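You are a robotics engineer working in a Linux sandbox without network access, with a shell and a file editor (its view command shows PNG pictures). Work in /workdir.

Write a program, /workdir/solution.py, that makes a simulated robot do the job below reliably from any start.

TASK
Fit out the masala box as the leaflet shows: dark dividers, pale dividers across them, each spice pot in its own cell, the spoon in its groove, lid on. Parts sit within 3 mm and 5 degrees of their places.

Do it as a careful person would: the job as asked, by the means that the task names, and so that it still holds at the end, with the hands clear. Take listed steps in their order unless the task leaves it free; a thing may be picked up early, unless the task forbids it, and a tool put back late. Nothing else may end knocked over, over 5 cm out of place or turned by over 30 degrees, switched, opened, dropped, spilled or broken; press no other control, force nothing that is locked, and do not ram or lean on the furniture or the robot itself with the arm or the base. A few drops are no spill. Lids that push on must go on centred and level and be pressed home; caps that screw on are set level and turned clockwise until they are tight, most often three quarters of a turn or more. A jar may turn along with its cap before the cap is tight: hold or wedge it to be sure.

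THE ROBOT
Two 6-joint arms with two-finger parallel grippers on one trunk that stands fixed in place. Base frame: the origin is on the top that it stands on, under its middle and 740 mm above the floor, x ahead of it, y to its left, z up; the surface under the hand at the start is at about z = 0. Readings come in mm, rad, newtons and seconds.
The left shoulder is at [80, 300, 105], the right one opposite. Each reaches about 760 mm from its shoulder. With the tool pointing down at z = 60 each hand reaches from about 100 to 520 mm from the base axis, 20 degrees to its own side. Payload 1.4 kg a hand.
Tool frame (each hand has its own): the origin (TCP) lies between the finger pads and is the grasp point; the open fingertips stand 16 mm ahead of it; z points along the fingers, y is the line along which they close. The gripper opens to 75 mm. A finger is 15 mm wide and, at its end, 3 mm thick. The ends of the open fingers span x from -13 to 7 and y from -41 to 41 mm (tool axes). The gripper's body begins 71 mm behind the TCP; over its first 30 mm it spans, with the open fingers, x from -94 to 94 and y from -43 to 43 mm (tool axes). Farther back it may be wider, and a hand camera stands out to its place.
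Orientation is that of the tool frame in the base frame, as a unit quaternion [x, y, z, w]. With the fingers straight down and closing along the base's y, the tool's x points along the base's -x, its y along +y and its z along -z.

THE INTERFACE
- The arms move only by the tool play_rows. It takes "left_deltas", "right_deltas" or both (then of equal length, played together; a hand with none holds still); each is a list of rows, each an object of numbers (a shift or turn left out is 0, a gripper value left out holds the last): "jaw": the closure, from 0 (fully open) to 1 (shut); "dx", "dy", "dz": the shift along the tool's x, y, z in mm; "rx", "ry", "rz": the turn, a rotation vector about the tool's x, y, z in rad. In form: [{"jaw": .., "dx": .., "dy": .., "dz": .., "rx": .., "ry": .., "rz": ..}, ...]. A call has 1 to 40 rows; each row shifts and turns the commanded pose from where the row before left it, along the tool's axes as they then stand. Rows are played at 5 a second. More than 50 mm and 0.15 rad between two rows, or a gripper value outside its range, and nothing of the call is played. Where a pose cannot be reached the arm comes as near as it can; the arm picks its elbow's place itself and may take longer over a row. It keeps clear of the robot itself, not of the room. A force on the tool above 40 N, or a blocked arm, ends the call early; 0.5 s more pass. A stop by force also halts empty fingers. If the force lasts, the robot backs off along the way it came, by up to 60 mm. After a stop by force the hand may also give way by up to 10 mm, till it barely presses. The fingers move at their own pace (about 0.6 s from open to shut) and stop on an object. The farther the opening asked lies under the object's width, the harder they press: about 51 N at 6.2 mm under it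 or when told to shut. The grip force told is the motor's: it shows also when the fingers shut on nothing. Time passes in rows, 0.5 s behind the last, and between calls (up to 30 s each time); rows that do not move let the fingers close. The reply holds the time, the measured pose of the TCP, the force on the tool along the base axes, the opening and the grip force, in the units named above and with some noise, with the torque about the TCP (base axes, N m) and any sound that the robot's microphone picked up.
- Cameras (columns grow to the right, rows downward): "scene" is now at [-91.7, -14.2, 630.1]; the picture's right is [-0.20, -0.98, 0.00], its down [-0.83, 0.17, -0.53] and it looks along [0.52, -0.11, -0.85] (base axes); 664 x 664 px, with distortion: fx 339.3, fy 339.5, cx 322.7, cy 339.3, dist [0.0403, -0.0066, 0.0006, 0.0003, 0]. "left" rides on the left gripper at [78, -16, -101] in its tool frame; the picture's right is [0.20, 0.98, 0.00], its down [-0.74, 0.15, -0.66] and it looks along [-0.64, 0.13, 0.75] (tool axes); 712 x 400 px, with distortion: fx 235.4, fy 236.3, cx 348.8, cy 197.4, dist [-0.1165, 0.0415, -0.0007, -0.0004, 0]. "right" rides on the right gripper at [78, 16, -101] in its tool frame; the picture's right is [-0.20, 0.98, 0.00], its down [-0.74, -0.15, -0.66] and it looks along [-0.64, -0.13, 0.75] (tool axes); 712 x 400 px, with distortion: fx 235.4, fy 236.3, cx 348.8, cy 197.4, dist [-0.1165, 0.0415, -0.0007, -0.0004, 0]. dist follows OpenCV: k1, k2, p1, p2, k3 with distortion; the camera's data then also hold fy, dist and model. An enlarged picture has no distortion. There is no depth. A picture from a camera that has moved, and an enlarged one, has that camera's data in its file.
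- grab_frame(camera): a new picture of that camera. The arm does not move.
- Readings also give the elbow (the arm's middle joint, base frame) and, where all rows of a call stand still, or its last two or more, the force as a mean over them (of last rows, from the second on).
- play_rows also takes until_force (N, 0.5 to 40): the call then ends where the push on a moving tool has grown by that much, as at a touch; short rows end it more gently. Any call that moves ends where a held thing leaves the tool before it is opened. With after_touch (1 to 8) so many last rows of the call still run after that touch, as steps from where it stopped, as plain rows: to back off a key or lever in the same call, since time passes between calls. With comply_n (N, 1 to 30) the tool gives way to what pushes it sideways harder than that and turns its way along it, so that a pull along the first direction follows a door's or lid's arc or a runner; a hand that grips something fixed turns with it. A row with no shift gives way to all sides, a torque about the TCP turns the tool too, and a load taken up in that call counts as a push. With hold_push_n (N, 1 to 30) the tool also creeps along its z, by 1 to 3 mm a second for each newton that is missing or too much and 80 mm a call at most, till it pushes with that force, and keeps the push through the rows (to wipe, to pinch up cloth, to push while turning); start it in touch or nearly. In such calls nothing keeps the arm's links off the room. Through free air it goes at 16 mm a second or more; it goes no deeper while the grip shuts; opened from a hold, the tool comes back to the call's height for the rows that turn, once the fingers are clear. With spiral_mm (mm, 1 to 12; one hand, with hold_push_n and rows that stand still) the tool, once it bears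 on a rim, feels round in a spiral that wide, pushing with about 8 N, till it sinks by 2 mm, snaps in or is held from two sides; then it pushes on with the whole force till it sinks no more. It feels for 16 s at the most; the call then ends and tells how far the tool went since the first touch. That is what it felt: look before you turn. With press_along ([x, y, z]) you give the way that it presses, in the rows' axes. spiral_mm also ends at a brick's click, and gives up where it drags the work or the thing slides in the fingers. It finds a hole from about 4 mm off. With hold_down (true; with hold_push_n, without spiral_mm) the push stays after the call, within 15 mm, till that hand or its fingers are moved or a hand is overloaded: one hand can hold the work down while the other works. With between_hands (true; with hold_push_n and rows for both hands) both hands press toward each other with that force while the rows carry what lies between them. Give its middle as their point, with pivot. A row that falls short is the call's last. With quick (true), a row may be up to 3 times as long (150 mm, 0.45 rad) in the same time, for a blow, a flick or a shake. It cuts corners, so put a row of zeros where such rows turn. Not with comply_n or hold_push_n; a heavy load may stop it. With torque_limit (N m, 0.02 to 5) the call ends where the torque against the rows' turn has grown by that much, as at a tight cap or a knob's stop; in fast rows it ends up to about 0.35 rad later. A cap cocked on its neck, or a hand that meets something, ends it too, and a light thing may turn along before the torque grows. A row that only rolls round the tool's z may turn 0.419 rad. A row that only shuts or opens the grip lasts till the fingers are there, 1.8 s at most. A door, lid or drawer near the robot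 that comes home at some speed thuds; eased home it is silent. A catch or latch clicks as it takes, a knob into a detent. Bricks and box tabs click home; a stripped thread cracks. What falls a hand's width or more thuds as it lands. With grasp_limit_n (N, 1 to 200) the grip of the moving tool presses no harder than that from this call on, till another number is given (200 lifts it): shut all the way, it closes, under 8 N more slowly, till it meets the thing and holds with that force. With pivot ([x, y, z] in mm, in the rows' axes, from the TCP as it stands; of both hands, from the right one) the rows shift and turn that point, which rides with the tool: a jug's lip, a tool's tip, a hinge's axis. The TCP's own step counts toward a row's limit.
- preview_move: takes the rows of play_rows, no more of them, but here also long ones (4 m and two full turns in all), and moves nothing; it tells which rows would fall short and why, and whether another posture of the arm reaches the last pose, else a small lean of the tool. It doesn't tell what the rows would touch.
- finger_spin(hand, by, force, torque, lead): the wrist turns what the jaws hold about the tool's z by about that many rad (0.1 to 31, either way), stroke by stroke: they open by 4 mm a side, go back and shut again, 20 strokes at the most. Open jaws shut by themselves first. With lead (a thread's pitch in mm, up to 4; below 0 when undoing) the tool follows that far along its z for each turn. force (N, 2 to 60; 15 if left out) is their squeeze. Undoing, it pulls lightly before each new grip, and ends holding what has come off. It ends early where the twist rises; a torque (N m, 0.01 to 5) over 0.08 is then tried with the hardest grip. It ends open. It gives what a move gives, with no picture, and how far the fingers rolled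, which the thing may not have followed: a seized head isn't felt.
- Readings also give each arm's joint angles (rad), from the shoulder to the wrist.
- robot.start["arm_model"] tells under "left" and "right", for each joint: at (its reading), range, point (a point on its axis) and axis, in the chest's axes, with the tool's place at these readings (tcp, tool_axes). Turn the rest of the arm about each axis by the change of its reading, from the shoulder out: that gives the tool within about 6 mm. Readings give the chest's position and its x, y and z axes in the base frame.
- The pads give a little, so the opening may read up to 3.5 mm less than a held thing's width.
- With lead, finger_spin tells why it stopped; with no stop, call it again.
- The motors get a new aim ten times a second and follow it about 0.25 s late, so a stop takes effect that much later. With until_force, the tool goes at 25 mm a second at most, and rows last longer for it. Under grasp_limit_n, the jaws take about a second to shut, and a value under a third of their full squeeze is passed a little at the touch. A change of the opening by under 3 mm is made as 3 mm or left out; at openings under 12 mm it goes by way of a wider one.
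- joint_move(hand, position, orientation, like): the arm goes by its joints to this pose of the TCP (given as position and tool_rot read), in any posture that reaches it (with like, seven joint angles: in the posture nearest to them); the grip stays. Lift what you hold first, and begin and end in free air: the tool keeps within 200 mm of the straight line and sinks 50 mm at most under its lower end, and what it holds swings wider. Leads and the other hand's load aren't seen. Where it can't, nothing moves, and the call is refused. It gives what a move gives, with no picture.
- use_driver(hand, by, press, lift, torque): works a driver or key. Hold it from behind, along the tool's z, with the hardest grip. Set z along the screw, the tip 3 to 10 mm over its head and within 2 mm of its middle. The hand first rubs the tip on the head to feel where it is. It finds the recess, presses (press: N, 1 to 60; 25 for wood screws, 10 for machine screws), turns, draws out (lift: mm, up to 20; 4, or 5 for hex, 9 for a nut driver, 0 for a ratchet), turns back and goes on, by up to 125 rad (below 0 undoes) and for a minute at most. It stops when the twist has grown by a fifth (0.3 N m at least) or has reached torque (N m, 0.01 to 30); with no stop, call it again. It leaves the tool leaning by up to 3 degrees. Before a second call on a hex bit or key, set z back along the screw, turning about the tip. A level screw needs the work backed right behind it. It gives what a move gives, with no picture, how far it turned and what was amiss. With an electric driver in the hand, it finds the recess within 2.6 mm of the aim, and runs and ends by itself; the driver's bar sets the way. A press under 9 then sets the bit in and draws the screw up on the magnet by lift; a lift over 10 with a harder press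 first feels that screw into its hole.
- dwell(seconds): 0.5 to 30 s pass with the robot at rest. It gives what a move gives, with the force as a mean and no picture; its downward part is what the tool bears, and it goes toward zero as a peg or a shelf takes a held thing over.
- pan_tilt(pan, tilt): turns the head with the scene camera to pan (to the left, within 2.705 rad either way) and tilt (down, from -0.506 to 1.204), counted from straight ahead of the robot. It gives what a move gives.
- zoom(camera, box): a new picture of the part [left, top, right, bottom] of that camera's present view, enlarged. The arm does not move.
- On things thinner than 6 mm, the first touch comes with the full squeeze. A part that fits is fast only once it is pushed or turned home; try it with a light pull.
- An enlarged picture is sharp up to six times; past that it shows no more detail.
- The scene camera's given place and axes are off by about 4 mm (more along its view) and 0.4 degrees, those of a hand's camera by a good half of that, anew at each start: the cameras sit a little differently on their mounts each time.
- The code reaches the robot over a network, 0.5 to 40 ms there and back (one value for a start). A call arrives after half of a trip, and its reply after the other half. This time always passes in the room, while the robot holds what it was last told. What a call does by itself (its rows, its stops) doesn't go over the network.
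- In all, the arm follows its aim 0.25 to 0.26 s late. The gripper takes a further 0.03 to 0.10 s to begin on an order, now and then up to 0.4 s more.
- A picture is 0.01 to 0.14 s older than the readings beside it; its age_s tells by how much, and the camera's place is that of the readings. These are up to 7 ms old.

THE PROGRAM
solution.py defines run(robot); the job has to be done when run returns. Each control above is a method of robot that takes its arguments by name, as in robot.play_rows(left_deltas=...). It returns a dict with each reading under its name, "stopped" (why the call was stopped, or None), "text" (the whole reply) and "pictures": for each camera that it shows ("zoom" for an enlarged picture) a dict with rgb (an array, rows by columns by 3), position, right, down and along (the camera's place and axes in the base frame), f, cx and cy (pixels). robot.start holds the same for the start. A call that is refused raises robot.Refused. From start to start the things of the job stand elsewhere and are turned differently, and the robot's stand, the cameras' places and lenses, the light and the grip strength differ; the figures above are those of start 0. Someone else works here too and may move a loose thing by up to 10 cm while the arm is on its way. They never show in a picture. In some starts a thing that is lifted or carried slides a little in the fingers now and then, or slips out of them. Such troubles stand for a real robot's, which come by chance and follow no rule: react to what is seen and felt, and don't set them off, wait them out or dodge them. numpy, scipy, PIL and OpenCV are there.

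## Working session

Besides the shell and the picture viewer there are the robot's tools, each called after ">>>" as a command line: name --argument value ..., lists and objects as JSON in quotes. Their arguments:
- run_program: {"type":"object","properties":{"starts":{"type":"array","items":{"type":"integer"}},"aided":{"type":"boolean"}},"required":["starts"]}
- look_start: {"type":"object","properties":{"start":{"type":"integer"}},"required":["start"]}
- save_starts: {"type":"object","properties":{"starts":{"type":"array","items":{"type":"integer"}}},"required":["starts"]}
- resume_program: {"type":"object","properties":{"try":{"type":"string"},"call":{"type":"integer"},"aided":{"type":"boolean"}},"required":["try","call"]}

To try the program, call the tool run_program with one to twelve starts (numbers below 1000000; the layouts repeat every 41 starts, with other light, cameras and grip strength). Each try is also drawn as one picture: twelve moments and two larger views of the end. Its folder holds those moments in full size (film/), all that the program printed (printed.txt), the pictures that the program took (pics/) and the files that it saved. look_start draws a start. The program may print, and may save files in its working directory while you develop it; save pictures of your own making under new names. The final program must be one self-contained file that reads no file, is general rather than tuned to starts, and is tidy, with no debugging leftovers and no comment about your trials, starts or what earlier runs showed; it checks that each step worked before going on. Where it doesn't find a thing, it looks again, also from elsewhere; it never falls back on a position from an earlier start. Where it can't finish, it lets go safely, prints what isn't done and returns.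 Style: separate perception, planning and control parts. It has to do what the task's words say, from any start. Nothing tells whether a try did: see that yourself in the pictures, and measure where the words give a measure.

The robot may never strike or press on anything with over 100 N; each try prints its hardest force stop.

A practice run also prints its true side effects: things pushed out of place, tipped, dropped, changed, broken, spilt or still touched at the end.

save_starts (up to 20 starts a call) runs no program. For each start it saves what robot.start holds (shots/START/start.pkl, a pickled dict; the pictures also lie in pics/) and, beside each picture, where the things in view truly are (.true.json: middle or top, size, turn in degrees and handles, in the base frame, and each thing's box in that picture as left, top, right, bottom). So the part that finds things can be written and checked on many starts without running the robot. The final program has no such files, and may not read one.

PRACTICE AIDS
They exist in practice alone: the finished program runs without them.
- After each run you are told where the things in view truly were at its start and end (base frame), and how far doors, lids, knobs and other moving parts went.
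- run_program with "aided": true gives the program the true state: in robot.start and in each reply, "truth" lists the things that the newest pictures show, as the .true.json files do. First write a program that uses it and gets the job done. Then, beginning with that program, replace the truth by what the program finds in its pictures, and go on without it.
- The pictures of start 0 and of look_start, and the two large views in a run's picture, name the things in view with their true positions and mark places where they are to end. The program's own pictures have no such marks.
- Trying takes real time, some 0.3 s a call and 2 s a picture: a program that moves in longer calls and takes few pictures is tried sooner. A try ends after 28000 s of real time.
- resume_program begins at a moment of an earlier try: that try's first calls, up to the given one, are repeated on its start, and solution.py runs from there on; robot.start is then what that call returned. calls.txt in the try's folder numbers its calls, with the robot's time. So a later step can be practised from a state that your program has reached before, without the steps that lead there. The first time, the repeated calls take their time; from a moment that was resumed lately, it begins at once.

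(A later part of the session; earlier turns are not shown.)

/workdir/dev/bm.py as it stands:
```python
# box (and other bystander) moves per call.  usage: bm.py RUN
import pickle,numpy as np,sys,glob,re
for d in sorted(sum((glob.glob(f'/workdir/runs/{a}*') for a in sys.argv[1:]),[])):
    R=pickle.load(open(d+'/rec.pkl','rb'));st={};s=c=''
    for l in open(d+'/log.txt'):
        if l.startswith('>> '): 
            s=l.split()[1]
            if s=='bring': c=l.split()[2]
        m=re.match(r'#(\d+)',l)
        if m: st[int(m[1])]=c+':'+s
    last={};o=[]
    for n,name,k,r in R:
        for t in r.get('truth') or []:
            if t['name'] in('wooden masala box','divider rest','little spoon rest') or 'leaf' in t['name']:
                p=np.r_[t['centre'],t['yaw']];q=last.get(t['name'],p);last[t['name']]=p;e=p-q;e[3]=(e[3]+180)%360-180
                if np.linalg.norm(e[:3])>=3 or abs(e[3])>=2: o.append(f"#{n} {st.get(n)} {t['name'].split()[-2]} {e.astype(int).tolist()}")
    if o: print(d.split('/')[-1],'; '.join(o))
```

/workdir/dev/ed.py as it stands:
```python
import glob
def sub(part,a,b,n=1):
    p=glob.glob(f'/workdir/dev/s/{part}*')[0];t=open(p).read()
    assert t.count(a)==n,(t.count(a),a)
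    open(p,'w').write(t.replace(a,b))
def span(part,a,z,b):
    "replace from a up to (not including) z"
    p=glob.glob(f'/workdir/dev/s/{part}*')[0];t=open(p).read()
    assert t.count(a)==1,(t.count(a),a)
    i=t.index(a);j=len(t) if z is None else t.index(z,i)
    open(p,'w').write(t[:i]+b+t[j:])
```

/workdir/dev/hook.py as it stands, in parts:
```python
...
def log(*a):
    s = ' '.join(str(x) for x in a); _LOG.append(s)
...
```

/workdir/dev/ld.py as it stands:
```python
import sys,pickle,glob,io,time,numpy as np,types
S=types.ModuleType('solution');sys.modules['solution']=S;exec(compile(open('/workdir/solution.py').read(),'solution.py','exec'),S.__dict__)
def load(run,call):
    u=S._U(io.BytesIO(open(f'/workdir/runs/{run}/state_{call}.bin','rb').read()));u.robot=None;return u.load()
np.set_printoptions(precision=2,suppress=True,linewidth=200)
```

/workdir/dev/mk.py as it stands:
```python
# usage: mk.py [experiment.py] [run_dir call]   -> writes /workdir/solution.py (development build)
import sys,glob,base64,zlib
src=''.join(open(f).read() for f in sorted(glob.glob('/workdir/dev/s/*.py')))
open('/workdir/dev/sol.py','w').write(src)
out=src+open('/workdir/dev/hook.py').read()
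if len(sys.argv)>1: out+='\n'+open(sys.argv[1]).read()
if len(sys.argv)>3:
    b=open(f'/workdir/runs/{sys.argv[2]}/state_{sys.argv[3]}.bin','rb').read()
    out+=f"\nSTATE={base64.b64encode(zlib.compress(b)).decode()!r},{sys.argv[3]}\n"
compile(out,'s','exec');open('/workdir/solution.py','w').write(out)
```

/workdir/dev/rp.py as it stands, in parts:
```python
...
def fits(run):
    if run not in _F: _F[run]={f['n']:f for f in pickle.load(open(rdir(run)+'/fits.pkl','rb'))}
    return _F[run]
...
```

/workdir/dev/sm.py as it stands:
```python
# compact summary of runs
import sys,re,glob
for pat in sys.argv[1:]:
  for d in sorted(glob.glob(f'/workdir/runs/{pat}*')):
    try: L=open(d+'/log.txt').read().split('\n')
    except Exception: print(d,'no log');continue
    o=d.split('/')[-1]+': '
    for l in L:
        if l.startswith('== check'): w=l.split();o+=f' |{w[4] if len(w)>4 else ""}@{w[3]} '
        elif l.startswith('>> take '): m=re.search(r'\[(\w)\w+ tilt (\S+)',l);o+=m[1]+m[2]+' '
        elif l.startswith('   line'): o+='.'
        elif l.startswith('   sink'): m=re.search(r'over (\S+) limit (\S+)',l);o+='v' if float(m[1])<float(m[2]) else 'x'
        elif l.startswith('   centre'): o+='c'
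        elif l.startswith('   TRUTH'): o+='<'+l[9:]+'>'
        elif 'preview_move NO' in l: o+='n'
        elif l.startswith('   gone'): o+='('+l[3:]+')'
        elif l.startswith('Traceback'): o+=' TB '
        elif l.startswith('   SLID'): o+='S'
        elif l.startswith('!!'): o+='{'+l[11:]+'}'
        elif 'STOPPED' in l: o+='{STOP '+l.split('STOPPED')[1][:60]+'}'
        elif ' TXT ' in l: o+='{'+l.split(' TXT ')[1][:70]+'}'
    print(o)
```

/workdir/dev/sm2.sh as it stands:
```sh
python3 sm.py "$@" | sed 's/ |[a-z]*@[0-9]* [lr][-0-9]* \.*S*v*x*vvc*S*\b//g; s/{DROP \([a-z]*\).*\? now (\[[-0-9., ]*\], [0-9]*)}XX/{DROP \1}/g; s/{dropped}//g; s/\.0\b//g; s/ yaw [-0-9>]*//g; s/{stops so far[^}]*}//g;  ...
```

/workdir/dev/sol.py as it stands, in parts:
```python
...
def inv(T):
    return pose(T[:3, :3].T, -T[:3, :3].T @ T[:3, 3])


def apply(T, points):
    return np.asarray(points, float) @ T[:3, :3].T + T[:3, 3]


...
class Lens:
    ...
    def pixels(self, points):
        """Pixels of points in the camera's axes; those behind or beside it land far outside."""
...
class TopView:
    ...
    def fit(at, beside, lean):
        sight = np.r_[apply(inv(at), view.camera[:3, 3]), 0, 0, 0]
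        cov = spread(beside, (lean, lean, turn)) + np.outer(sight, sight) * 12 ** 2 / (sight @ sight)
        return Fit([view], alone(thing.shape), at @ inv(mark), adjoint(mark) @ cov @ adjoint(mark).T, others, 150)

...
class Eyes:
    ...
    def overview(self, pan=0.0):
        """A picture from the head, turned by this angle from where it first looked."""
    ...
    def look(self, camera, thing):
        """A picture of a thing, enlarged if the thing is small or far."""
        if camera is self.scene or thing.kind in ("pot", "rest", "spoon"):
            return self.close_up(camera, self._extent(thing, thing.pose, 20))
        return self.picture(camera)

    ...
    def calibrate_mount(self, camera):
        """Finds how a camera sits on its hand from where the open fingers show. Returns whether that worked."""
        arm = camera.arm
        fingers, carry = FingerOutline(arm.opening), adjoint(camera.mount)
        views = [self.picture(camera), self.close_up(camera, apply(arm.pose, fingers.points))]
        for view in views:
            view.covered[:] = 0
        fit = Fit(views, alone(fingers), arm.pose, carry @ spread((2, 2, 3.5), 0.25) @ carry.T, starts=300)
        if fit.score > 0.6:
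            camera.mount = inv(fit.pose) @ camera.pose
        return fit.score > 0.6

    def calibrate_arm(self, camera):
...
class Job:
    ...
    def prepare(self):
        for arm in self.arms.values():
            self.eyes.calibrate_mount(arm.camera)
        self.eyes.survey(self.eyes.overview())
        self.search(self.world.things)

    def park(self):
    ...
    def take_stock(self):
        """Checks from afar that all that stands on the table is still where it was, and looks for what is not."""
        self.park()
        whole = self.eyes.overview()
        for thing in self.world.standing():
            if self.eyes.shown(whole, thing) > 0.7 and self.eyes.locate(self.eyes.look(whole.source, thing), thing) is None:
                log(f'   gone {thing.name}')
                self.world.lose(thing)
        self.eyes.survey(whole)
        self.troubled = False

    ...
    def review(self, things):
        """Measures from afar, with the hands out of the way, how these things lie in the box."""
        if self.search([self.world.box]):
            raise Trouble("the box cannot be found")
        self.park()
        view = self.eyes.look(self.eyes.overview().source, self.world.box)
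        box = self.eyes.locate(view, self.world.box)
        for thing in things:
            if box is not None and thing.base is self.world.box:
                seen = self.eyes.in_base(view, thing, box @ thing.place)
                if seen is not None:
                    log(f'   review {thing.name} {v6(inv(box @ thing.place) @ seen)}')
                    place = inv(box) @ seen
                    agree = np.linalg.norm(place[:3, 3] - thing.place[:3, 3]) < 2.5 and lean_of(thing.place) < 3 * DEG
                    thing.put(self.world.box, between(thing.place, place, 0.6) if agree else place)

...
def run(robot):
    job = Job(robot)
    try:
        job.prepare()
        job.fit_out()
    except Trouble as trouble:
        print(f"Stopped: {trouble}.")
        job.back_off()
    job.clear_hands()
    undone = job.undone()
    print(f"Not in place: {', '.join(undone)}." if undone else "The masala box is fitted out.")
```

```bash
cd /workdir/dev; cat > lf.py <<'E'
from ld import *
import json,cv2,os,re
best={}
for d in sorted(glob.glob('/workdir/runs/*_start*')):
    if os.path.exists(d+'/fits.pkl') and len(glob.glob(d+'/pics/*_scene.png'))>3: best[int(d.split('start')[1])%41]=d
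tiles=[]
for L in range(40):
    d=best.get(L)
    if not d: print('none',L); continue
    F=[f for f in pickle.load(open(d+'/fits.pkl','rb')) if f['name']=='LEAFLET']
    if not F: print('nofit',L,d); continue
    f=max(F,key=lambda f:f['score']); idx,cam=f['views'][0][:2]
    names=sorted(glob.glob(d+'/pics/*_scene.png')); j0=json.load(open(names[-1][:-3]+'json'))
    ims=[cv2.imread(n).astype(np.float32) for n in names[2:]]
    im=np.median(ims,0).astype(np.uint8); j0['rgb']=im
    lens=S.Lens(j0)
    y,z=np.meshgrid(np.linspace(-70,-160,90),np.linspace(110,5,105))
    P=S.apply(S.inv(cam)@f['pose'],np.stack([0*y,y,z],-1))
    px=lens.pixels(P).astype(np.float32)
    t=cv2.remap(im,px[...,0],px[...,1],cv2.INTER_CUBIC); t=np.clip(t*1.3,0,255).astype(np.uint8)
    t=cv2.resize(t,None,fx=1.4,fy=1.4); cv2.putText(t,str(L),(2,12),0,0.45,(0,0,255),1); tiles.append(t)
while len(tiles)%10: tiles.append(tiles[0]*0)
cv2.imwrite('a.png',np.vstack([np.hstack(tiles[i:i+10]) for i in range(0,len(tiles),10)]))
E
python3 lf.py
```

```text
none 0
none 14
none 22
none 23
none 24
none 27
none 28
none 31
none 32
none 34
```

View /workdir/dev/a.png

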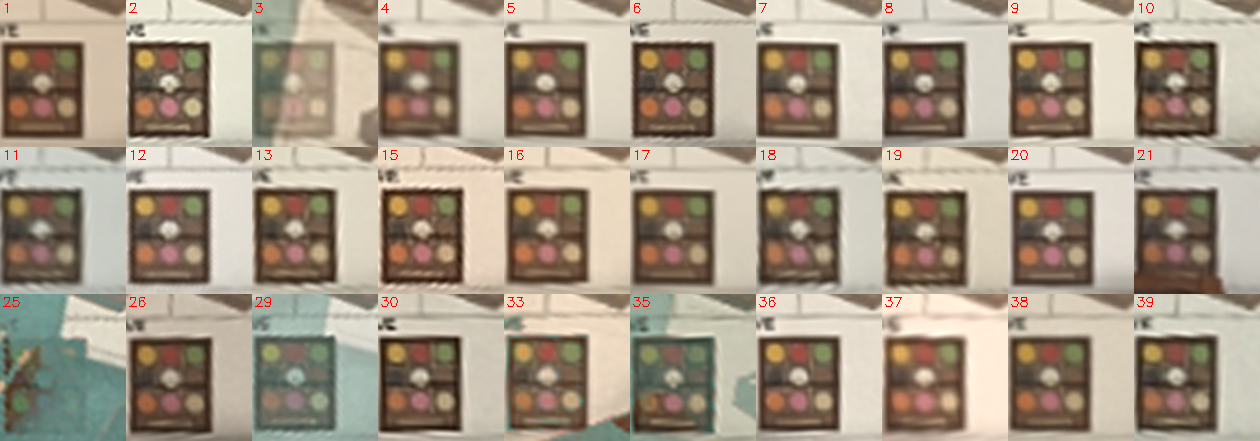

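```bash
cd /workdir/dev; grep -h " fing sc" ../runs/02[5-8]*/log.txt | sed 's/.*sc=\([0-9.]*\).*/\1/' | sort -n | head -5 | tr '\n' ' '
cat > e.py <<'E'
from ed import *
sub('50','''Finds how a camera sits on its hand from where the open fingers show. Returns whether that worked.''','''Refines how a camera sits on its hand from where the open fingers show, if they show well.''')
sub('50','''            camera.mount = inv(fit.pose) @ camera.pose
        return fit.score > 0.6
''','''            camera.mount = inv(fit.pose) @ camera.pose
''')
sub('80','''        view = self.eyes.look(self.eyes.overview().source, self.world.box)
''','''        self.eyes.overview()
        view = self.eyes.look(self.eyes.scene, self.world.box)
''')
sub('80','''self.eyes.look(whole.source, thing)''','''self.eyes.look(self.eyes.scene, thing)''')
sub('80','''    except Trouble as trouble:
        print(f"Stopped: {trouble}.")
''','''    except Exception as trouble:  # whatever went wrong, the hands still have to let go safely
        log(traceback.format_exc())
        print(f"Stopped: {trouble}.")
''')
E
python3 e.py; python3 mk.py; cp -r s s_029; which pyflakes pycodestyle flake8 pylint; python3 -c "import pyflakes" 
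```

```text
0.73 0.74 0.77 0.78 0.78 which: no pyflakes in (/usr/local/sbin:/usr/local/bin:/usr/sbin:/usr/bin:/sbin:/bin)
which: no pycodestyle in (/usr/local/sbin:/usr/local/bin:/usr/sbin:/usr/bin:/sbin:/bin)
which: no flake8 in (/usr/local/sbin:/usr/local/bin:/usr/sbin:/usr/bin:/sbin:/bin)
which: no pylint in (/usr/local/sbin:/usr/local/bin:/usr/sbin:/usr/bin:/sbin:/bin)
Traceback (most recent call last):
  File "<string>", line 1, in <module>
    import pyflakes
ModuleNotFoundError: No module named 'pyflakes'
```

>>> run_program --starts '[186,187,188,191,192,195,196,198,189,193,197,199]' --aided true

```text
start 186: the program ran to its end; ended at 617 s after 639 calls; force stops 0; side effects: none; picture: runs/029_start186/film.png
truly, at the start (base frame, mm): wooden masala box middle [421.0, -132.0, 17.0], turned -89.0 degrees; dark divider middle [452.0, 82.0, 19.0], turned -7.0 degrees; pale divider middle [445.0, 26.0, 19.0], turned -7.0 degrees; dark divider middle [448.0, 54.0, 19.0], turned -7.0 degrees; pale divider middle [442.0, -1.0, 19.0], turned -7.0 degrees; yellow turmeric pot middle [145.0, -37.0, 21.0], turned -2.0 degrees; red chilli pot middle [139.0, 120.0, 21.0], turned -120.0 degrees; green cardamom pot middle [134.0, -432.0, 21.0], turned 22.0 degrees; black mustard pot middle [205.0, 40.0, 21.0], turned 75.0 degrees; white salt pot middle [474.0, 152.0, 21.0], turned -2.0 degrees; brown cumin pot middle [171.0, -255.0, 21.0], turned -167.0 degrees; orange mace pot middle [304.0, 219.0, 21.0], turned -26.0 degrees; pink rose petal pot middle [589.0, 271.0, 21.0], turned 151.0 degrees; beige sesame pot middle [390.0, 309.0, 21.0], turned -154.0 degrees; little wooden spice spoon middle [228.0, -106.0, 16.0], turned -98.0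 degrees; glazed masala box lid middle [392.0, -394.0, 28.0], turned -75.0 degrees
truly, at the end (base frame, mm): wooden masala box middle [421.0, -132.0, 17.0], turned -89.0 degrees; dark divider middle [408.0, -132.0, 19.0], turned -89.0 degrees; pale divider middle [437.0, -161.0, 19.0], turned 1.0 degrees; dark divider middle [466.0, -132.0, 19.0], turned 91.0 degrees; pale divider middle [436.0, -103.0, 19.0], turned 1.0 degrees; yellow turmeric pot middle [493.0, -73.0, 27.0], turned -47.0 degrees; red chilli pot middle [493.0, -131.0, 27.0], turned -134.0 degrees; green cardamom pot middle [495.0, -190.0, 27.0], turned 82.0 degrees; black mustard pot middle [436.0, -74.0, 27.0], turned 46.0 degrees; white salt pot middle [438.0, -131.0, 27.0], turned -31.0 degrees; brown cumin pot middle [437.0, -191.0, 27.0], turned -106.0 degrees; orange mace pot middle [378.0, -74.0, 27.0], turned -41.0 degrees; pink rose petal pot middle [378.0, -133.0, 27.0], turned 105.0 degrees; beige sesame pot middle [380.0, -191.0, 27.0], turned 165.0 degrees; glazed masala box lid middle [422.0, -133.0, 52.0], turned -89.0 degrees
The masala box is fitted out.
calls 639 real 1155s

start 187: the program ran to its end; ended at 643 s after 672 calls; force stops 0; side effects: none; picture: runs/029_start187/film.png
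truly, at the start (base frame, mm): wooden masala box middle [395.0, -93.0, 17.0], turned -88.0 degrees; dark divider middle [432.0, 156.0, 19.0], turned 1.0 degrees; pale divider middle [433.0, 100.0, 19.0], turned 1.0 degrees; dark divider middle [433.0, 128.0, 19.0], turned 1.0 degrees; pale divider middle [433.0, 72.0, 19.0], turned 1.0 degrees; yellow turmeric pot middle [179.0, -291.0, 21.0], turned -142.0 degrees; red chilli pot middle [262.0, 412.0, 21.0], turned 154.0 degrees; green cardamom pot middle [125.0, -462.0, 21.0], turned 50.0 degrees; black mustard pot middle [213.0, 177.0, 21.0], turned 82.0 degrees; white salt pot middle [332.0, 246.0, 21.0], turned -169.0 degrees; brown cumin pot middle [332.0, -238.0, 21.0], turned 81.0 degrees; orange mace pot middle [274.0, 80.0, 21.0], turned 170.0 degrees; pink rose petal pot middle [128.0, 75.0, 21.0], turned 133.0 degrees; beige sesame pot middle [473.0, 251.0, 21.0], turned -110.0 degrees; little wooden spice spoon middle [217.0, -109.0, 16.0], turned -56.0 degrees; glazed masala box lid middle [346.0, -450.0, 28.0], turned 171.0 degrees
truly, at the end (base frame, mm): wooden masala box middle [396.0, -93.0, 17.0], turned -88.0 degrees; dark divider middle [440.0, -91.0, 19.0], turned -88.0 degrees; pale divider middle [411.0, -64.0, 19.0], turned 2.0 degrees; dark divider middle [382.0, -93.0, 19.0], turned -88.0 degrees; pale divider middle [413.0, -121.0, 19.0], turned 2.0 degrees; yellow turmeric pot middle [467.0, -33.0, 27.0], turned 160.0 degrees; red chilli pot middle [469.0, -90.0, 27.0], turned 36.0 degrees; green cardamom pot middle [471.0, -149.0, 27.0], turned -143.0 degrees; black mustard pot middle [410.0, -35.0, 27.0], turned 39.0 degrees; white salt pot middle [413.0, -92.0, 27.0], turned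 163.0 degrees; brown cumin pot middle [413.0, -150.0, 27.0], turned 68.0 degrees; orange mace pot middle [351.0, -37.0, 27.0], turned 127.0 degrees; pink rose petal pot middle [353.0, -95.0, 27.0], turned 105.0 degrees; beige sesame pot middle [355.0, -152.0, 27.0], turned -139.0 degrees; little wooden spice spoon middle [306.0, -95.0, 24.0], turned -88.0 degrees; glazed masala box lid middle [396.0, -92.0, 52.0], turned -88.0 degrees
The masala box is fitted out.
calls 672 real 1204s

start 188: the program ran to its end; ended at 583 s after 606 calls; force stops 0; side effects: none; picture: runs/029_start188/film.png
truly, at the start (base frame, mm): wooden masala box middle [344.0, -37.0, 17.0], turned -83.0 degrees; dark divider middle [394.0, 189.0, 19.0], turned 0.0 degrees; pale divider middle [394.0, 133.0, 19.0], turned 0.0 degrees; dark divider middle [394.0, 161.0, 19.0], turned 0.0 degrees; pale divider middle [394.0, 105.0, 19.0], turned 0.0 degrees; yellow turmeric pot middle [269.0, -491.0, 21.0], turned -68.0 degrees; red chilli pot middle [540.0, 297.0, 21.0], turned -129.0 degrees; green cardamom pot middle [219.0, -244.0, 21.0], turned -90.0 degrees; black mustard pot middle [139.0, 123.0, 21.0], turned 5.0 degrees; white salt pot middle [420.0, 370.0, 21.0], turned -114.0 degrees; brown cumin pot middle [143.0, -185.0, 21.0], turned -156.0 degrees; orange mace pot middle [270.0, 282.0, 21.0], turned -52.0 degrees; pink rose petal pot middle [251.0, 164.0, 21.0], turned -101.0 degrees; beige sesame pot middle [449.0, 280.0, 21.0], turned -50.0 degrees; little wooden spice spoon middle [147.0, -27.0, 16.0], turned -100.0 degrees; glazed masala box lid middle [381.0, -300.0, 28.0], turned 6.0 degrees
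truly, at the end (base frame, mm): wooden masala box middle [346.0, -36.0, 17.0], turned -82.0 degrees; dark divider middle [390.0, -30.0, 19.0], turned -82.0 degrees; pale divider middle [357.0, -4.0, 19.0], turned 8.0 degrees; dark divider middle [332.0, -38.0, 19.0], turned -82.0 degrees; pale divider middle [365.0, -62.0, 19.0], turned 8.0 degrees; yellow turmeric pot middle [412.0, 33.0, 27.0], turned 14.0 degrees; red chilli pot middle [419.0, -25.0, 27.0], turned 177.0 degrees; green cardamom pot middle [427.0, -82.0, 27.0], turned -143.0 degrees; black mustard pot middle [353.0, 24.0, 27.0], turned 27.0 degrees; white salt pot middle [362.0, -33.0, 27.0], turned -166.0 degrees; brown cumin pot middle [370.0, -91.0, 27.0], turned 151.0 degrees; orange mace pot middle [296.0, 17.0, 27.0], turned 150.0 degrees; pink rose petal pot middle [304.0, -41.0, 27.0], turned -109.0 degrees; beige sesame pot middle [311.0, -98.0, 27.0], turned -92.0 degrees; little wooden spice spoon middle [257.0, -47.0, 24.0], turned -82.0 degrees; glazed masala box lid middle [345.0, -35.0, 52.0], turned 98.0 degrees
The masala box is fitted out.
calls 606 real 1101s

start 191: the program ran to its end; ended at 591 s after 613 calls; force stops 0; side effects: none; picture: runs/029_start191/film.png
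truly, at the start (base frame, mm): wooden masala box middle [423.0, 39.0, 17.0], turned -89.0 degrees; dark divider middle [443.0, 280.0, 19.0], turned -2.0 degrees; pale divider middle [441.0, 224.0, 19.0], turned -2.0 degrees; dark divider middle [442.0, 252.0, 19.0], turned -2.0 degrees; pale divider middle [440.0, 196.0, 19.0], turned -2.0 degrees; yellow turmeric pot middle [140.0, 191.0, 21.0], turned 65.0 degrees; red chilli pot middle [506.0, 507.0, 21.0], turned 98.0 degrees; green cardamom pot middle [214.0, -217.0, 21.0], turned 81.0 degrees; black mustard pot middle [335.0, 526.0, 21.0], turned -48.0 degrees; white salt pot middle [383.0, 381.0, 21.0], turned 11.0 degrees; brown cumin pot middle [309.0, -388.0, 21.0], turned -145.0 degrees; orange mace pot middle [153.0, 342.0, 21.0], turned 173.0 degrees; pink rose petal pot middle [270.0, 253.0, 21.0], turned 47.0 degrees; beige sesame pot middle [542.0, 375.0, 21.0], turned 125.0 degrees; little wooden spice spoon middle [203.0, 41.0, 16.0], turned -121.0 degrees; glazed masala box lid middle [391.0, -217.0, 28.0], turned 2.0 degrees
truly, at the end (base frame, mm): wooden masala box middle [423.0, 40.0, 17.0], turned -89.0 degrees; dark divider middle [468.0, 41.0, 19.0], turned -89.0 degrees; pale divider middle [440.0, 11.0, 19.0], turned 1.0 degrees; dark divider middle [410.0, 40.0, 19.0], turned -89.0 degrees; pale divider middle [439.0, 69.0, 19.0], turned 1.0 degrees; yellow turmeric pot middle [497.0, 99.0, 27.0], turned 170.0 degrees; red chilli pot middle [496.0, 41.0, 27.0], turned 10.0 degrees; green cardamom pot middle [497.0, -17.0, 27.0], turned 37.0 degrees; black mustard pot middle [438.0, 98.0, 27.0], turned -122.0 degrees; white salt pot middle [440.0, 41.0, 27.0], turned -48.0 degrees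; brown cumin pot middle [439.0, -17.0, 27.0], turned -69.0 degrees; orange mace pot middle [381.0, 97.0, 27.0], turned -52.0 degrees; pink rose petal pot middle [382.0, 39.0, 27.0], turned -11.0 degrees; beige sesame pot middle [382.0, -19.0, 27.0], turned 66.0 degrees; little wooden spice spoon middle [334.0, 40.0, 24.0], turned -89.0 degrees; glazed masala box lid middle [423.0, 40.0, 52.0], turned 91.0 degrees
The masala box is fitted out.
calls 613 real 1096s

start 192: the program ran to its end; ended at 604 s after 663 calls; force stops 0; side effects: none; picture: runs/029_start192/film.png
truly, at the start (base frame, mm): wooden masala box middle [391.0, -174.0, 17.0], turned -156.0 degrees; dark divider middle [374.0, 97.0, 19.0], turned -1.0 degrees; pale divider middle [373.0, 41.0, 19.0], turned -1.0 degrees; dark divider middle [373.0, 69.0, 19.0], turned -1.0 degrees; pale divider middle [372.0, 13.0, 19.0], turned -1.0 degrees; yellow turmeric pot middle [140.0, -453.0, 21.0], turned 129.0 degrees; red chilli pot middle [213.0, 139.0, 21.0], turned 97.0 degrees; green cardamom pot middle [168.0, -272.0, 21.0], turned -79.0 degrees; black mustard pot middle [131.0, 139.0, 21.0], turned -168.0 degrees; white salt pot middle [341.0, 165.0, 21.0], turned -105.0 degrees; brown cumin pot middle [149.0, -146.0, 21.0], turned 118.0 degrees; orange mace pot middle [118.0, -17.0, 21.0], turned 27.0 degrees; pink rose petal pot middle [429.0, 179.0, 21.0], turned -179.0 degrees; beige sesame pot middle [406.0, 291.0, 21.0], turned 64.0 degrees; little wooden spice spoon middle [217.0, -142.0, 16.0], turned -91.0 degrees; glazed masala box lid middle [452.0, -461.0, 28.0], turned -178.0 degrees
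truly, at the end (base frame, mm): wooden masala box middle [393.0, -175.0, 17.0], turned -157.0 degrees; dark divider middle [387.0, -163.0, 19.0], turned 23.0 degrees; pale divider middle [372.0, -201.0, 19.0], turned -67.0 degrees; dark divider middle [410.0, -217.0, 19.0], turned 23.0 degrees; pale divider middle [426.0, -178.0, 19.0], turned -67.0 degrees; yellow turmeric pot middle [476.0, -220.0, 27.0], turned 137.0 degrees; red chilli pot middle [421.0, -243.0, 27.0], turned 44.0 degrees; green cardamom pot middle [369.0, -267.0, 27.0], turned -11.0 degrees; black mustard pot middle [452.0, -167.0, 27.0], turned 36.0 degrees; white salt pot middle [399.0, -190.0, 27.0], turned 170.0 degrees; brown cumin pot middle [346.0, -213.0, 27.0], turned 81.0 degrees; orange mace pot middle [429.0, -114.0, 27.0], turned 35.0 degrees; pink rose petal pot middle [376.0, -137.0, 27.0], turned 174.0 degrees; beige sesame pot middle [322.0, -159.0, 27.0], turned 42.0 degrees; little wooden spice spoon middle [358.0, -93.0, 24.0], turned -157.0 degrees; glazed masala box lid middle [393.0, -175.0, 52.0], turned -157.0 degrees
The masala box is fitted out.
calls 663 real 1162s

start 195: the program ran to its end; ended at 586 s after 600 calls; force stops 0; side effects: none; picture: runs/029_start195/film.png
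truly, at the start (base frame, mm): wooden masala box middle [386.0, -128.0, 17.0], turned -89.0 degrees; dark divider middle [437.0, 113.0, 19.0], turned 8.0 degrees; pale divider middle [445.0, 57.0, 19.0], turned 8.0 degrees; dark divider middle [441.0, 85.0, 19.0], turned 8.0 degrees; pale divider middle [449.0, 30.0, 19.0], turned 8.0 degrees; red chilli pot middle [287.0, 25.0, 21.0], turned 115.0 degrees; green cardamom pot middle [161.0, -513.0, 21.0], turned 124.0 degrees; black mustard pot middle [479.0, 256.0, 21.0], turned -16.0 degrees; white salt pot middle [197.0, 169.0, 21.0], turned 112.0 degrees; brown cumin pot middle [154.0, -203.0, 21.0], turned -164.0 degrees; orange mace pot middle [124.0, -114.0, 21.0], turned -91.0 degrees; pink rose petal pot middle [273.0, 129.0, 21.0], turned 93.0 degrees; beige sesame pot middle [335.0, 221.0, 21.0], turned 108.0 degrees; little wooden spice spoon middle [225.0, -133.0, 16.0], turned -94.0 degrees; glazed masala box lid middle [418.0, -424.0, 28.0], turned 19.0 degrees; divider rest middle [443.0, 71.0, 8.0], turned -82.0 degrees
truly, at the end (base frame, mm): wooden masala box middle [387.0, -129.0, 17.0], turned -88.0 degrees; dark divider middle [375.0, -130.0, 19.0], turned -88.0 degrees; pale divider middle [404.0, -158.0, 19.0], turned 2.0 degrees; dark divider middle [432.0, -128.0, 19.0], turned 92.0 degrees; pale divider middle [403.0, -99.0, 19.0], turned 2.0 degrees; yellow turmeric pot middle [460.0, -69.0, 27.0], turned 161.0 degrees; red chilli pot middle [461.0, -127.0, 27.0], turned 118.0 degrees; green cardamom pot middle [463.0, -184.0, 27.0], turned 95.0 degrees; black mustard pot middle [401.0, -71.0, 27.0], turned -44.0 degrees; white salt pot middle [403.0, -129.0, 27.0], turned 84.0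 degrees; brown cumin pot middle [405.0, -187.0, 27.0], turned 153.0 degrees; orange mace pot middle [345.0, -73.0, 27.0], turned -149.0 degrees; pink rose petal pot middle [345.0, -131.0, 27.0], turned 80.0 degrees; beige sesame pot middle [347.0, -188.0, 27.0], turned 95.0 degrees; glazed masala box lid middle [388.0, -129.0, 52.0], turned 92.0 degrees
The masala box is fitted out.
calls 600 real 1125s

start 196: the program ran to its end; ended at 597 s after 625 calls; force stops 0; side effects: none; picture: runs/029_start196/film.png
truly, at the start (base frame, mm): wooden masala box middle [406.0, 35.0, 17.0], turned -90.0 degrees; dark divider middle [405.0, 291.0, 19.0], turned -20.0 degrees; pale divider middle [387.0, 238.0, 19.0], turned -20.0 degrees; dark divider middle [396.0, 264.0, 19.0], turned -20.0 degrees; pale divider middle [377.0, 212.0, 19.0], turned -20.0 degrees; yellow turmeric pot middle [256.0, -121.0, 21.0], turned 45.0 degrees; red chilli pot middle [197.0, 451.0, 21.0], turned 60.0 degrees; green cardamom pot middle [262.0, -310.0, 21.0], turned -33.0 degrees; black mustard pot middle [141.0, 101.0, 21.0], turned 126.0 degrees; white salt pot middle [477.0, 548.0, 21.0], turned -24.0 degrees; brown cumin pot middle [97.0, -91.0, 21.0], turned -167.0 degrees; orange mace pot middle [152.0, 208.0, 21.0], turned -74.0 degrees; pink rose petal pot middle [271.0, 351.0, 21.0], turned 174.0 degrees; beige sesame pot middle [346.0, 430.0, 21.0], turned -126.0 degrees; little wooden spice spoon middle [197.0, -13.0, 16.0], turned -113.0 degrees; glazed masala box lid middle [475.0, -315.0, 28.0], turned -170.0 degrees
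truly, at the end (base frame, mm): wooden masala box middle [406.0, 35.0, 17.0], turned -90.0 degrees; dark divider middle [450.0, 35.0, 19.0], turned -90.0 degrees; pale divider middle [421.0, 6.0, 19.0], turned 0.0 degrees; dark divider middle [393.0, 35.0, 19.0], turned -90.0 degrees; pale divider middle [422.0, 64.0, 19.0], turned 0.0 degrees; yellow turmeric pot middle [480.0, 93.0, 27.0], turned 76.0 degrees; red chilli pot middle [479.0, 34.0, 27.0], turned -89.0 degrees; green cardamom pot middle [479.0, -22.0, 27.0], turned 72.0 degrees; black mustard pot middle [422.0, 93.0, 27.0], turned 156.0 degrees; white salt pot middle [422.0, 36.0, 27.0], turned -99.0 degrees; brown cumin pot middle [422.0, -24.0, 27.0], turned 179.0 degrees; orange mace pot middle [365.0, 93.0, 27.0], turned -59.0 degrees; pink rose petal pot middle [363.0, 34.0, 27.0], turned 9.0 degrees; beige sesame pot middle [365.0, -23.0, 27.0], turned 159.0 degrees; little wooden spice spoon middle [315.0, 37.0, 24.0], turned -90.0 degrees; glazed masala box lid middle [406.0, 36.0, 52.0], turned -90.0 degrees
The masala box is fitted out.
calls 625 real 1134s

start 198: the program ran to its end; ended at 637 s after 669 calls; force stops 0; side effects: none; picture: runs/029_start198/film.png
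truly, at the start (base frame, mm): wooden masala box middle [411.0, -155.0, 17.0], turned -92.0 degrees; dark divider middle [334.0, 64.0, 19.0], turned -7.0 degrees; pale divider middle [327.0, 8.0, 19.0], turned -7.0 degrees; dark divider middle [330.0, 36.0, 19.0], turned -7.0 degrees; pale divider middle [323.0, -19.0, 19.0], turned -7.0 degrees; yellow turmeric pot middle [158.0, -496.0, 21.0], turned 102.0 degrees; red chilli pot middle [338.0, 359.0, 21.0], turned -102.0 degrees; black mustard pot middle [91.0, -139.0, 21.0], turned -18.0 degrees; white salt pot middle [654.0, 187.0, 21.0], turned 56.0 degrees; brown cumin pot middle [181.0, -306.0, 21.0], turned -135.0 degrees; orange mace pot middle [387.0, 274.0, 21.0], turned 95.0 degrees; pink rose petal pot middle [475.0, 193.0, 21.0], turned -99.0 degrees; beige sesame pot middle [95.0, 71.0, 21.0], turned -21.0 degrees; little wooden spice spoon middle [179.0, -103.0, 16.0], turned -73.0 degrees; glazed masala box lid middle [388.0, -466.0, 28.0], turned 1.0 degrees; divider rest middle [329.0, 22.0, 8.0], turned -97.0 degrees
truly, at the end (base frame, mm): wooden masala box middle [413.0, -155.0, 17.0], turned -92.0 degrees; dark divider middle [459.0, -156.0, 19.0], turned 88.0 degrees; pale divider middle [430.0, -126.0, 19.0], turned -2.0 degrees; dark divider middle [400.0, -155.0, 19.0], turned 88.0 degrees; pale divider middle [428.0, -184.0, 19.0], turned -2.0 degrees; yellow turmeric pot middle [490.0, -99.0, 27.0], turned -140.0 degrees; red chilli pot middle [487.0, -156.0, 27.0], turned -179.0 degrees; green cardamom pot middle [485.0, -214.0, 27.0], turned 53.0 degrees; black mustard pot middle [430.0, -98.0, 27.0], turned -50.0 degrees; white salt pot middle [430.0, -156.0, 27.0], turned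 24.0 degrees; brown cumin pot middle [426.0, -214.0, 27.0], turned -47.0 degrees; orange mace pot middle [373.0, -97.0, 27.0], turned 63.0 degrees; pink rose petal pot middle [370.0, -153.0, 27.0], turned -131.0 degrees; beige sesame pot middle [369.0, -212.0, 27.0], turned -54.0 degrees; glazed masala box lid middle [413.0, -154.0, 52.0], turned 88.0 degrees
The masala box is fitted out.
calls 669 real 1166s

start 189: the program ran to its end; ended at 669 s after 724 calls; force stops 0; side effects: none; picture: runs/029_start189/film.png
truly, at the start (base frame, mm): wooden masala box middle [384.0, 255.0, 17.0], turned -87.0 degrees; dark divider middle [435.0, 528.0, 19.0], turned 2.0 degrees; pale divider middle [437.0, 472.0, 19.0], turned 2.0 degrees; dark divider middle [436.0, 500.0, 19.0], turned 2.0 degrees; pale divider middle [438.0, 444.0, 19.0], turned 2.0 degrees; yellow turmeric pot middle [179.0, 118.0, 21.0], turned 59.0 degrees; red chilli pot middle [129.0, 648.0, 21.0], turned -168.0 degrees; green cardamom pot middle [246.0, 36.0, 21.0], turned 79.0 degrees; black mustard pot middle [423.0, 610.0, 21.0], turned 79.0 degrees; white salt pot middle [356.0, 684.0, 21.0], turned 8.0 degrees; brown cumin pot middle [134.0, -45.0, 21.0], turned -168.0 degrees; orange mace pot middle [69.0, 452.0, 21.0], turned 103.0 degrees; pink rose petal pot middle [496.0, 683.0, 21.0], turned -173.0 degrees; beige sesame pot middle [202.0, 371.0, 21.0], turned 82.0 degrees; little wooden spice spoon middle [199.0, 259.0, 16.0], turned -69.0 degrees; glazed masala box lid middle [430.0, 13.0, 28.0], turned 0.0 degrees
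truly, at the end (base frame, mm): wooden masala box middle [385.0, 256.0, 17.0], turned -87.0 degrees; dark divider middle [430.0, 258.0, 19.0], turned -87.0 degrees; pale divider middle [403.0, 227.0, 19.0], turned 3.0 degrees; dark divider middle [372.0, 254.0, 19.0], turned -87.0 degrees; pale divider middle [399.0, 286.0, 19.0], turned 4.0 degrees; yellow turmeric pot middle [457.0, 318.0, 27.0], turned 48.0 degrees; red chilli pot middle [460.0, 259.0, 27.0], turned 46.0 degrees; green cardamom pot middle [463.0, 200.0, 27.0], turned 38.0 degrees; black mustard pot middle [397.0, 315.0, 27.0], turned 38.0 degrees; white salt pot middle [402.0, 257.0, 27.0], turned -96.0 degrees; brown cumin pot middle [405.0, 199.0, 27.0], turned 136.0 degrees; orange mace pot middle [340.0, 311.0, 27.0], turned -12.0 degrees; pink rose petal pot middle [343.0, 253.0, 27.0], turned -168.0 degrees; beige sesame pot middle [347.0, 196.0, 27.0], turned -124.0 degrees; little wooden spice spoon middle [295.0, 252.0, 24.0], turned -86.0 degrees; glazed masala box lid middle [385.0, 256.0, 52.0], turned 93.0 degrees
The masala box is fitted out.
calls 724 real 1260s

start 193: the program ran to its end; ended at 562 s after 637 calls; force stops 0; side effects: none; picture: runs/029_start193/film.png
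truly, at the start (base frame, mm): wooden masala box middle [407.0, 269.0, 17.0], turned -90.0 degrees; dark divider middle [338.0, 492.0, 19.0], turned -7.0 degrees; pale divider middle [331.0, 436.0, 19.0], turned -7.0 degrees; dark divider middle [335.0, 464.0, 19.0], turned -7.0 degrees; pale divider middle [328.0, 408.0, 19.0], turned -7.0 degrees; yellow turmeric pot middle [256.0, 112.0, 21.0], turned 93.0 degrees; red chilli pot middle [133.0, 437.0, 21.0], turned 33.0 degrees; green cardamom pot middle [148.0, -105.0, 21.0], turned 49.0 degrees; black mustard pot middle [175.0, 531.0, 21.0], turned -13.0 degrees; white salt pot middle [604.0, 555.0, 21.0], turned -76.0 degrees; brown cumin pot middle [111.0, 118.0, 21.0], turned 23.0 degrees; orange mace pot middle [302.0, 577.0, 21.0], turned 110.0 degrees; pink rose petal pot middle [253.0, 672.0, 21.0], turned -89.0 degrees; beige sesame pot middle [361.0, 688.0, 21.0], turned -2.0 degrees; little wooden spice spoon middle [209.0, 235.0, 16.0], turned -128.0 degrees; glazed masala box lid middle [410.0, 18.0, 28.0], turned 4.0 degrees
truly, at the end (base frame, mm): wooden masala box middle [410.0, 269.0, 17.0], turned -90.0 degrees; dark divider middle [455.0, 269.0, 19.0], turned -90.0 degrees; pale divider middle [426.0, 299.0, 19.0], turned 0.0 degrees; dark divider middle [397.0, 270.0, 19.0], turned -90.0 degrees; pale divider middle [426.0, 241.0, 19.0], turned 0.0 degrees; yellow turmeric pot middle [486.0, 327.0, 27.0], turned 138.0 degrees; red chilli pot middle [484.0, 270.0, 27.0], turned 123.0 degrees; green cardamom pot middle [484.0, 212.0, 27.0], turned 64.0 degrees; black mustard pot middle [427.0, 328.0, 27.0], turned -88.0 degrees; white salt pot middle [425.0, 269.0, 27.0], turned -58.0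 degrees; brown cumin pot middle [425.0, 212.0, 27.0], turned 23.0 degrees; orange mace pot middle [368.0, 328.0, 27.0], turned 65.0 degrees; pink rose petal pot middle [368.0, 270.0, 27.0], turned 166.0 degrees; beige sesame pot middle [368.0, 212.0, 27.0], turned -107.0 degrees; little wooden spice spoon middle [320.0, 269.0, 24.0], turned -90.0 degrees; glazed masala box lid middle [410.0, 270.0, 52.0], turned 90.0 degrees
The masala box is fitted out.
calls 637 real 1135s

start 197: the program ran to its end; ended at 612 s after 638 calls; force stops 0; side effects: none; picture: runs/029_start197/film.png
truly, at the start (base frame, mm): wooden masala box middle [408.0, -56.0, 17.0], turned -98.0 degrees; dark divider middle [421.0, 234.0, 19.0], turned 2.0 degrees; pale divider middle [423.0, 178.0, 19.0], turned 2.0 degrees; dark divider middle [422.0, 206.0, 19.0], turned 2.0 degrees; pale divider middle [424.0, 150.0, 19.0], turned 2.0 degrees; yellow turmeric pot middle [106.0, -35.0, 21.0], turned -5.0 degrees; red chilli pot middle [562.0, 396.0, 21.0], turned 100.0 degrees; green cardamom pot middle [165.0, -436.0, 21.0], turned -91.0 degrees; black mustard pot middle [622.0, 211.0, 21.0], turned -70.0 degrees; white salt pot middle [109.0, 59.0, 21.0], turned -116.0 degrees; brown cumin pot middle [186.0, -235.0, 21.0], turned -33.0 degrees; orange mace pot middle [238.0, 325.0, 21.0], turned 45.0 degrees; pink rose petal pot middle [567.0, 312.0, 21.0], turned 29.0 degrees; beige sesame pot middle [388.0, 313.0, 21.0], turned -23.0 degrees; little wooden spice spoon middle [240.0, -118.0, 16.0], turned -87.0 degrees; glazed masala box lid middle [412.0, -347.0, 28.0], turned -9.0 degrees
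truly, at the end (base frame, mm): wooden masala box middle [407.0, -56.0, 17.0], turned -98.0 degrees; dark divider middle [451.0, -63.0, 19.0], turned -98.0 degrees; pale divider middle [419.0, -87.0, 19.0], turned -8.0 degrees; dark divider middle [394.0, -54.0, 19.0], turned -98.0 degrees; pale divider middle [427.0, -30.0, 19.0], turned -8.0 degrees; yellow turmeric pot middle [488.0, -9.0, 27.0], turned -44.0 degrees; red chilli pot middle [479.0, -66.0, 27.0], turned 16.0 degrees; green cardamom pot middle [471.0, -124.0, 27.0], turned -39.0 degrees; black mustard pot middle [431.0, -1.0, 27.0], turned -167.0 degrees; white salt pot middle [424.0, -58.0, 27.0], turned -155.0 degrees; brown cumin pot middle [414.0, -115.0, 27.0], turned 109.0 degrees; orange mace pot middle [374.0, 7.0, 27.0], turned -39.0 degrees; pink rose petal pot middle [366.0, -50.0, 27.0], turned -24.0 degrees; beige sesame pot middle [357.0, -108.0, 27.0], turned -77.0 degrees; little wooden spice spoon middle [318.0, -43.0, 24.0], turned -99.0 degrees; glazed masala box lid middle [407.0, -56.0, 52.0], turned 81.0 degrees
The masala box is fitted out.
calls 638 real 1108s

start 199: the program ran to its end; ended at 581 s after 632 calls; force stops 0; side effects: none; picture: runs/029_start199/film.png
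truly, at the start (base frame, mm): wooden masala box middle [381.0, 62.0, 17.0], turned 180.0 degrees; dark divider middle [421.0, 301.0, 19.0], turned -2.0 degrees; pale divider middle [419.0, 245.0, 19.0], turned -2.0 degrees; dark divider middle [420.0, 273.0, 19.0], turned -2.0 degrees; pale divider middle [418.0, 217.0, 19.0], turned -2.0 degrees; yellow turmeric pot middle [255.0, -144.0, 21.0], turned -9.0 degrees; red chilli pot middle [162.0, 456.0, 21.0], turned 10.0 degrees; green cardamom pot middle [172.0, -227.0, 21.0], turned -21.0 degrees; black mustard pot middle [154.0, 167.0, 21.0], turned 29.0 degrees; white salt pot middle [529.0, 361.0, 21.0], turned 120.0 degrees; brown cumin pot middle [115.0, -55.0, 21.0], turned -90.0 degrees; orange mace pot middle [274.0, 377.0, 21.0], turned -93.0 degrees; pink rose petal pot middle [467.0, 450.0, 21.0], turned 129.0 degrees; beige sesame pot middle [219.0, 264.0, 21.0], turned -121.0 degrees; little wooden spice spoon middle [233.0, 114.0, 16.0], turned -81.0 degrees; glazed masala box lid middle [407.0, -244.0, 28.0], turned 0.0 degrees
truly, at the end (base frame, mm): wooden masala box middle [381.0, 62.0, 17.0], turned 180.0 degrees; dark divider middle [381.0, 17.0, 19.0], turned 0.0 degrees; pale divider middle [352.0, 46.0, 19.0], turned -90.0 degrees; dark divider middle [381.0, 75.0, 19.0], turned 0.0 degrees; pale divider middle [410.0, 45.0, 19.0], turned -90.0 degrees; yellow turmeric pot middle [438.0, -11.0, 27.0], turned -6.0 degrees; red chilli pot middle [380.0, -13.0, 27.0], turned -20.0 degrees; green cardamom pot middle [322.0, -12.0, 27.0], turned 144.0 degrees; black mustard pot middle [440.0, 45.0, 27.0], turned 118.0 degrees; white salt pot middle [381.0, 45.0, 27.0], turned 58.0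 degrees; brown cumin pot middle [323.0, 45.0, 27.0], turned -60.0 degrees; orange mace pot middle [438.0, 104.0, 27.0], turned -33.0 degrees; pink rose petal pot middle [381.0, 103.0, 27.0], turned 55.0 degrees; beige sesame pot middle [323.0, 103.0, 27.0], turned 164.0 degrees; little wooden spice spoon middle [381.0, 152.0, 24.0], turned 180.0 degrees; glazed masala box lid middle [382.0, 62.0, 52.0], turned 0.0 degrees
The masala box is fitted out.
calls 632 real 1139s
```

```bash
cd /workdir/dev; python3 pchk.py 029 | cut -c1-200; python3 bm.py 029 | cut -c1-300; for d in ../runs/029*; do sh sm2.sh $(basename $d) | cut -c1-700; done
```

```text
029_start186 n=15 P(>3)=0.00 pots mean [-0.  -0.4] red[-0.2 -1.7] white[-0.9  1.1] lid[0.7 1. ]
029_start187 n=15 P(>3)=0.00 pots mean [ 0.2 -0.3] white[-0.3  1.3] spoon[-0.8  0.8] pink[ 0.7 -0.7]
029_start188 n=15 P(>3)=0.00 pots mean [-0.5  0.1] spoon[-0.8  1.2] yellow[-0.9  1.1] beige[-1.  -0.8]
029_start189 n=15 P(>3)=0.00 pots mean [0.2 0.4] green[1.9 0.6] spoon[-1.3  0.3] yellow[-0.1  1.2]
029_start191 n=15 P(>3)=0.00 pots mean [ 0.  -0.1] spoon[-1.1  1.2] brown[-0.7 -1. ] white[-0.7  0.8]
029_start192 n=15 P(>3)=0.00 pots mean [0.2 0.1] spoon[-0.3  1.3] green[0.  1.1] beige[ 0.7 -0.6]
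029_start193 n=15 P(>3)=0.00 pots mean [-0.4  0.1] yellow[0.2 1.8] brown[-0.6 -0.9] black[-0.7  0.8]
029_start195 n=15 P(>3)=0.00 pots mean [0.1 0. ] orange[0.6 1.3] spoon[-0.9  1.1] green[-0.8 -0.1]
029_start196 n=15 P(>3)=0.00 pots mean [0.1 0.1] spoon[-1.5 -0.2] beige[0.2 1.4] pink[ 1.2 -0.7]
029_start197 n=15 P(>3)=0.00 pots mean [-0.2 -0.1] red[-0.6 -1.1] white[-0.6  1.1] brown[-0.7 -0.5]
029_start198 n=15 P(>3)=0.00 pots mean [ 0.2 -0.2] spoon[-0.9  1.3] orange[ 1.5 -0. ] brown[ 0.7 -1.2]
029_start199 n=15 P(>3)=0.00 pots mean [0.3 0.3] yellow[ 0.9 -1.3] black[-1.   0.6] orange[ 1.1 -0.3]
pots 108 [0.02, 0.0] [0.61, 0.7]
029_start187 #146 dark:insert masala [2, -4, 0, 0]
029_start189 #143 dark:grasp divider [0, 3, 0, 0]
029_start186:  |beige@523 l42 .....xvSvcS |lid@602 r16 .....xvxv
029_start187: 
029_start188: 
029_start189: 
029_start191:  |orange@427 l-10 {left hand out of reach, approached as far as the arm can: row 2 (row 2}...vvccc
029_start192:  |lid@606 r16 {SLIP}{stopped in row 7 (right hand): the held thing left the tool; the commanded pose is now the measured one}r8 ....vv
029_start193: 
029_start195:  |red@243 r16 S...vvcS
029_start196:  |white@330 l16 <white salt pot [477, 548, 21] -> [534, 527, 21] tilt 0>{the white pot is not where it was}l23 .....vvcccS
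029_start197:  |black@310 l42 <black mustard pot [622, 211, 21] -> [649, 218, 21] tilt 0><black mustard pot [653, 219, 21] -> [712, 235, 21] tilt 0>{the black pot is not where it was}l52 r16 ....vvcS
029_start198:  |red@243 l0 r16 ....vvcccS
029_start199:  |red@285 l16 S....vvc
```

```bash
cd /workdir/runs; grep -H "^   TRUTH" 02[0-9]*/log.txt | grep -v " pot " | cut -c1-170 | awk -F: '{c[$1]++; if(c[$1]<=2) print}' | head -50; echo; grep -H "^   TRUTH" 02[5-9]*/log.txt | grep " pot " | grep "21.0\] -> .*21.0\]" | cut -d: -f1 | uniq | wc -l; ls -d 02[5-9]* | wc -l
```

```text
021_start16/log.txt:   TRUTH glazed masala box lid [413.0, -342.0, 28.0] -> [343.0, -356.0, 28.0] yaw 170.0->170.0 tilt 0
021_start19/log.txt:   TRUTH glazed masala box lid [351.0, -517.0, 28.0] -> [328.0, -610.0, 28.0] yaw 2.0->2.0 tilt 0
023_start77/log.txt:   TRUTH wooden masala box [428.0, 51.0, 17.0] -> [420.0, 7.0, 17.0] yaw -91.0->-94.0 tilt 0
023_start79/log.txt:   TRUTH little wooden spice spoon [239.0, 54.0, 16.0] -> [233.0, 42.0, 16.0] yaw -87.0->-139.0 tilt 13
024_start52/log.txt:   TRUTH little wooden spice spoon [217.0, -263.0, 16.0] -> [211.0, -381.0, 4.0] yaw -99.0->62.0 tilt 177
027_start84/log.txt:   TRUTH wooden masala box [388.0, 135.0, 17.0] -> [372.0, 282.0, 17.0] yaw -85.0->-77.0 tilt 0
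027_start84/log.txt:   TRUTH little wooden spice spoon [298.0, 127.0, 24.0] -> [283.0, 261.0, 24.0] yaw -85.0->-77.0 tilt 0

10
38
```

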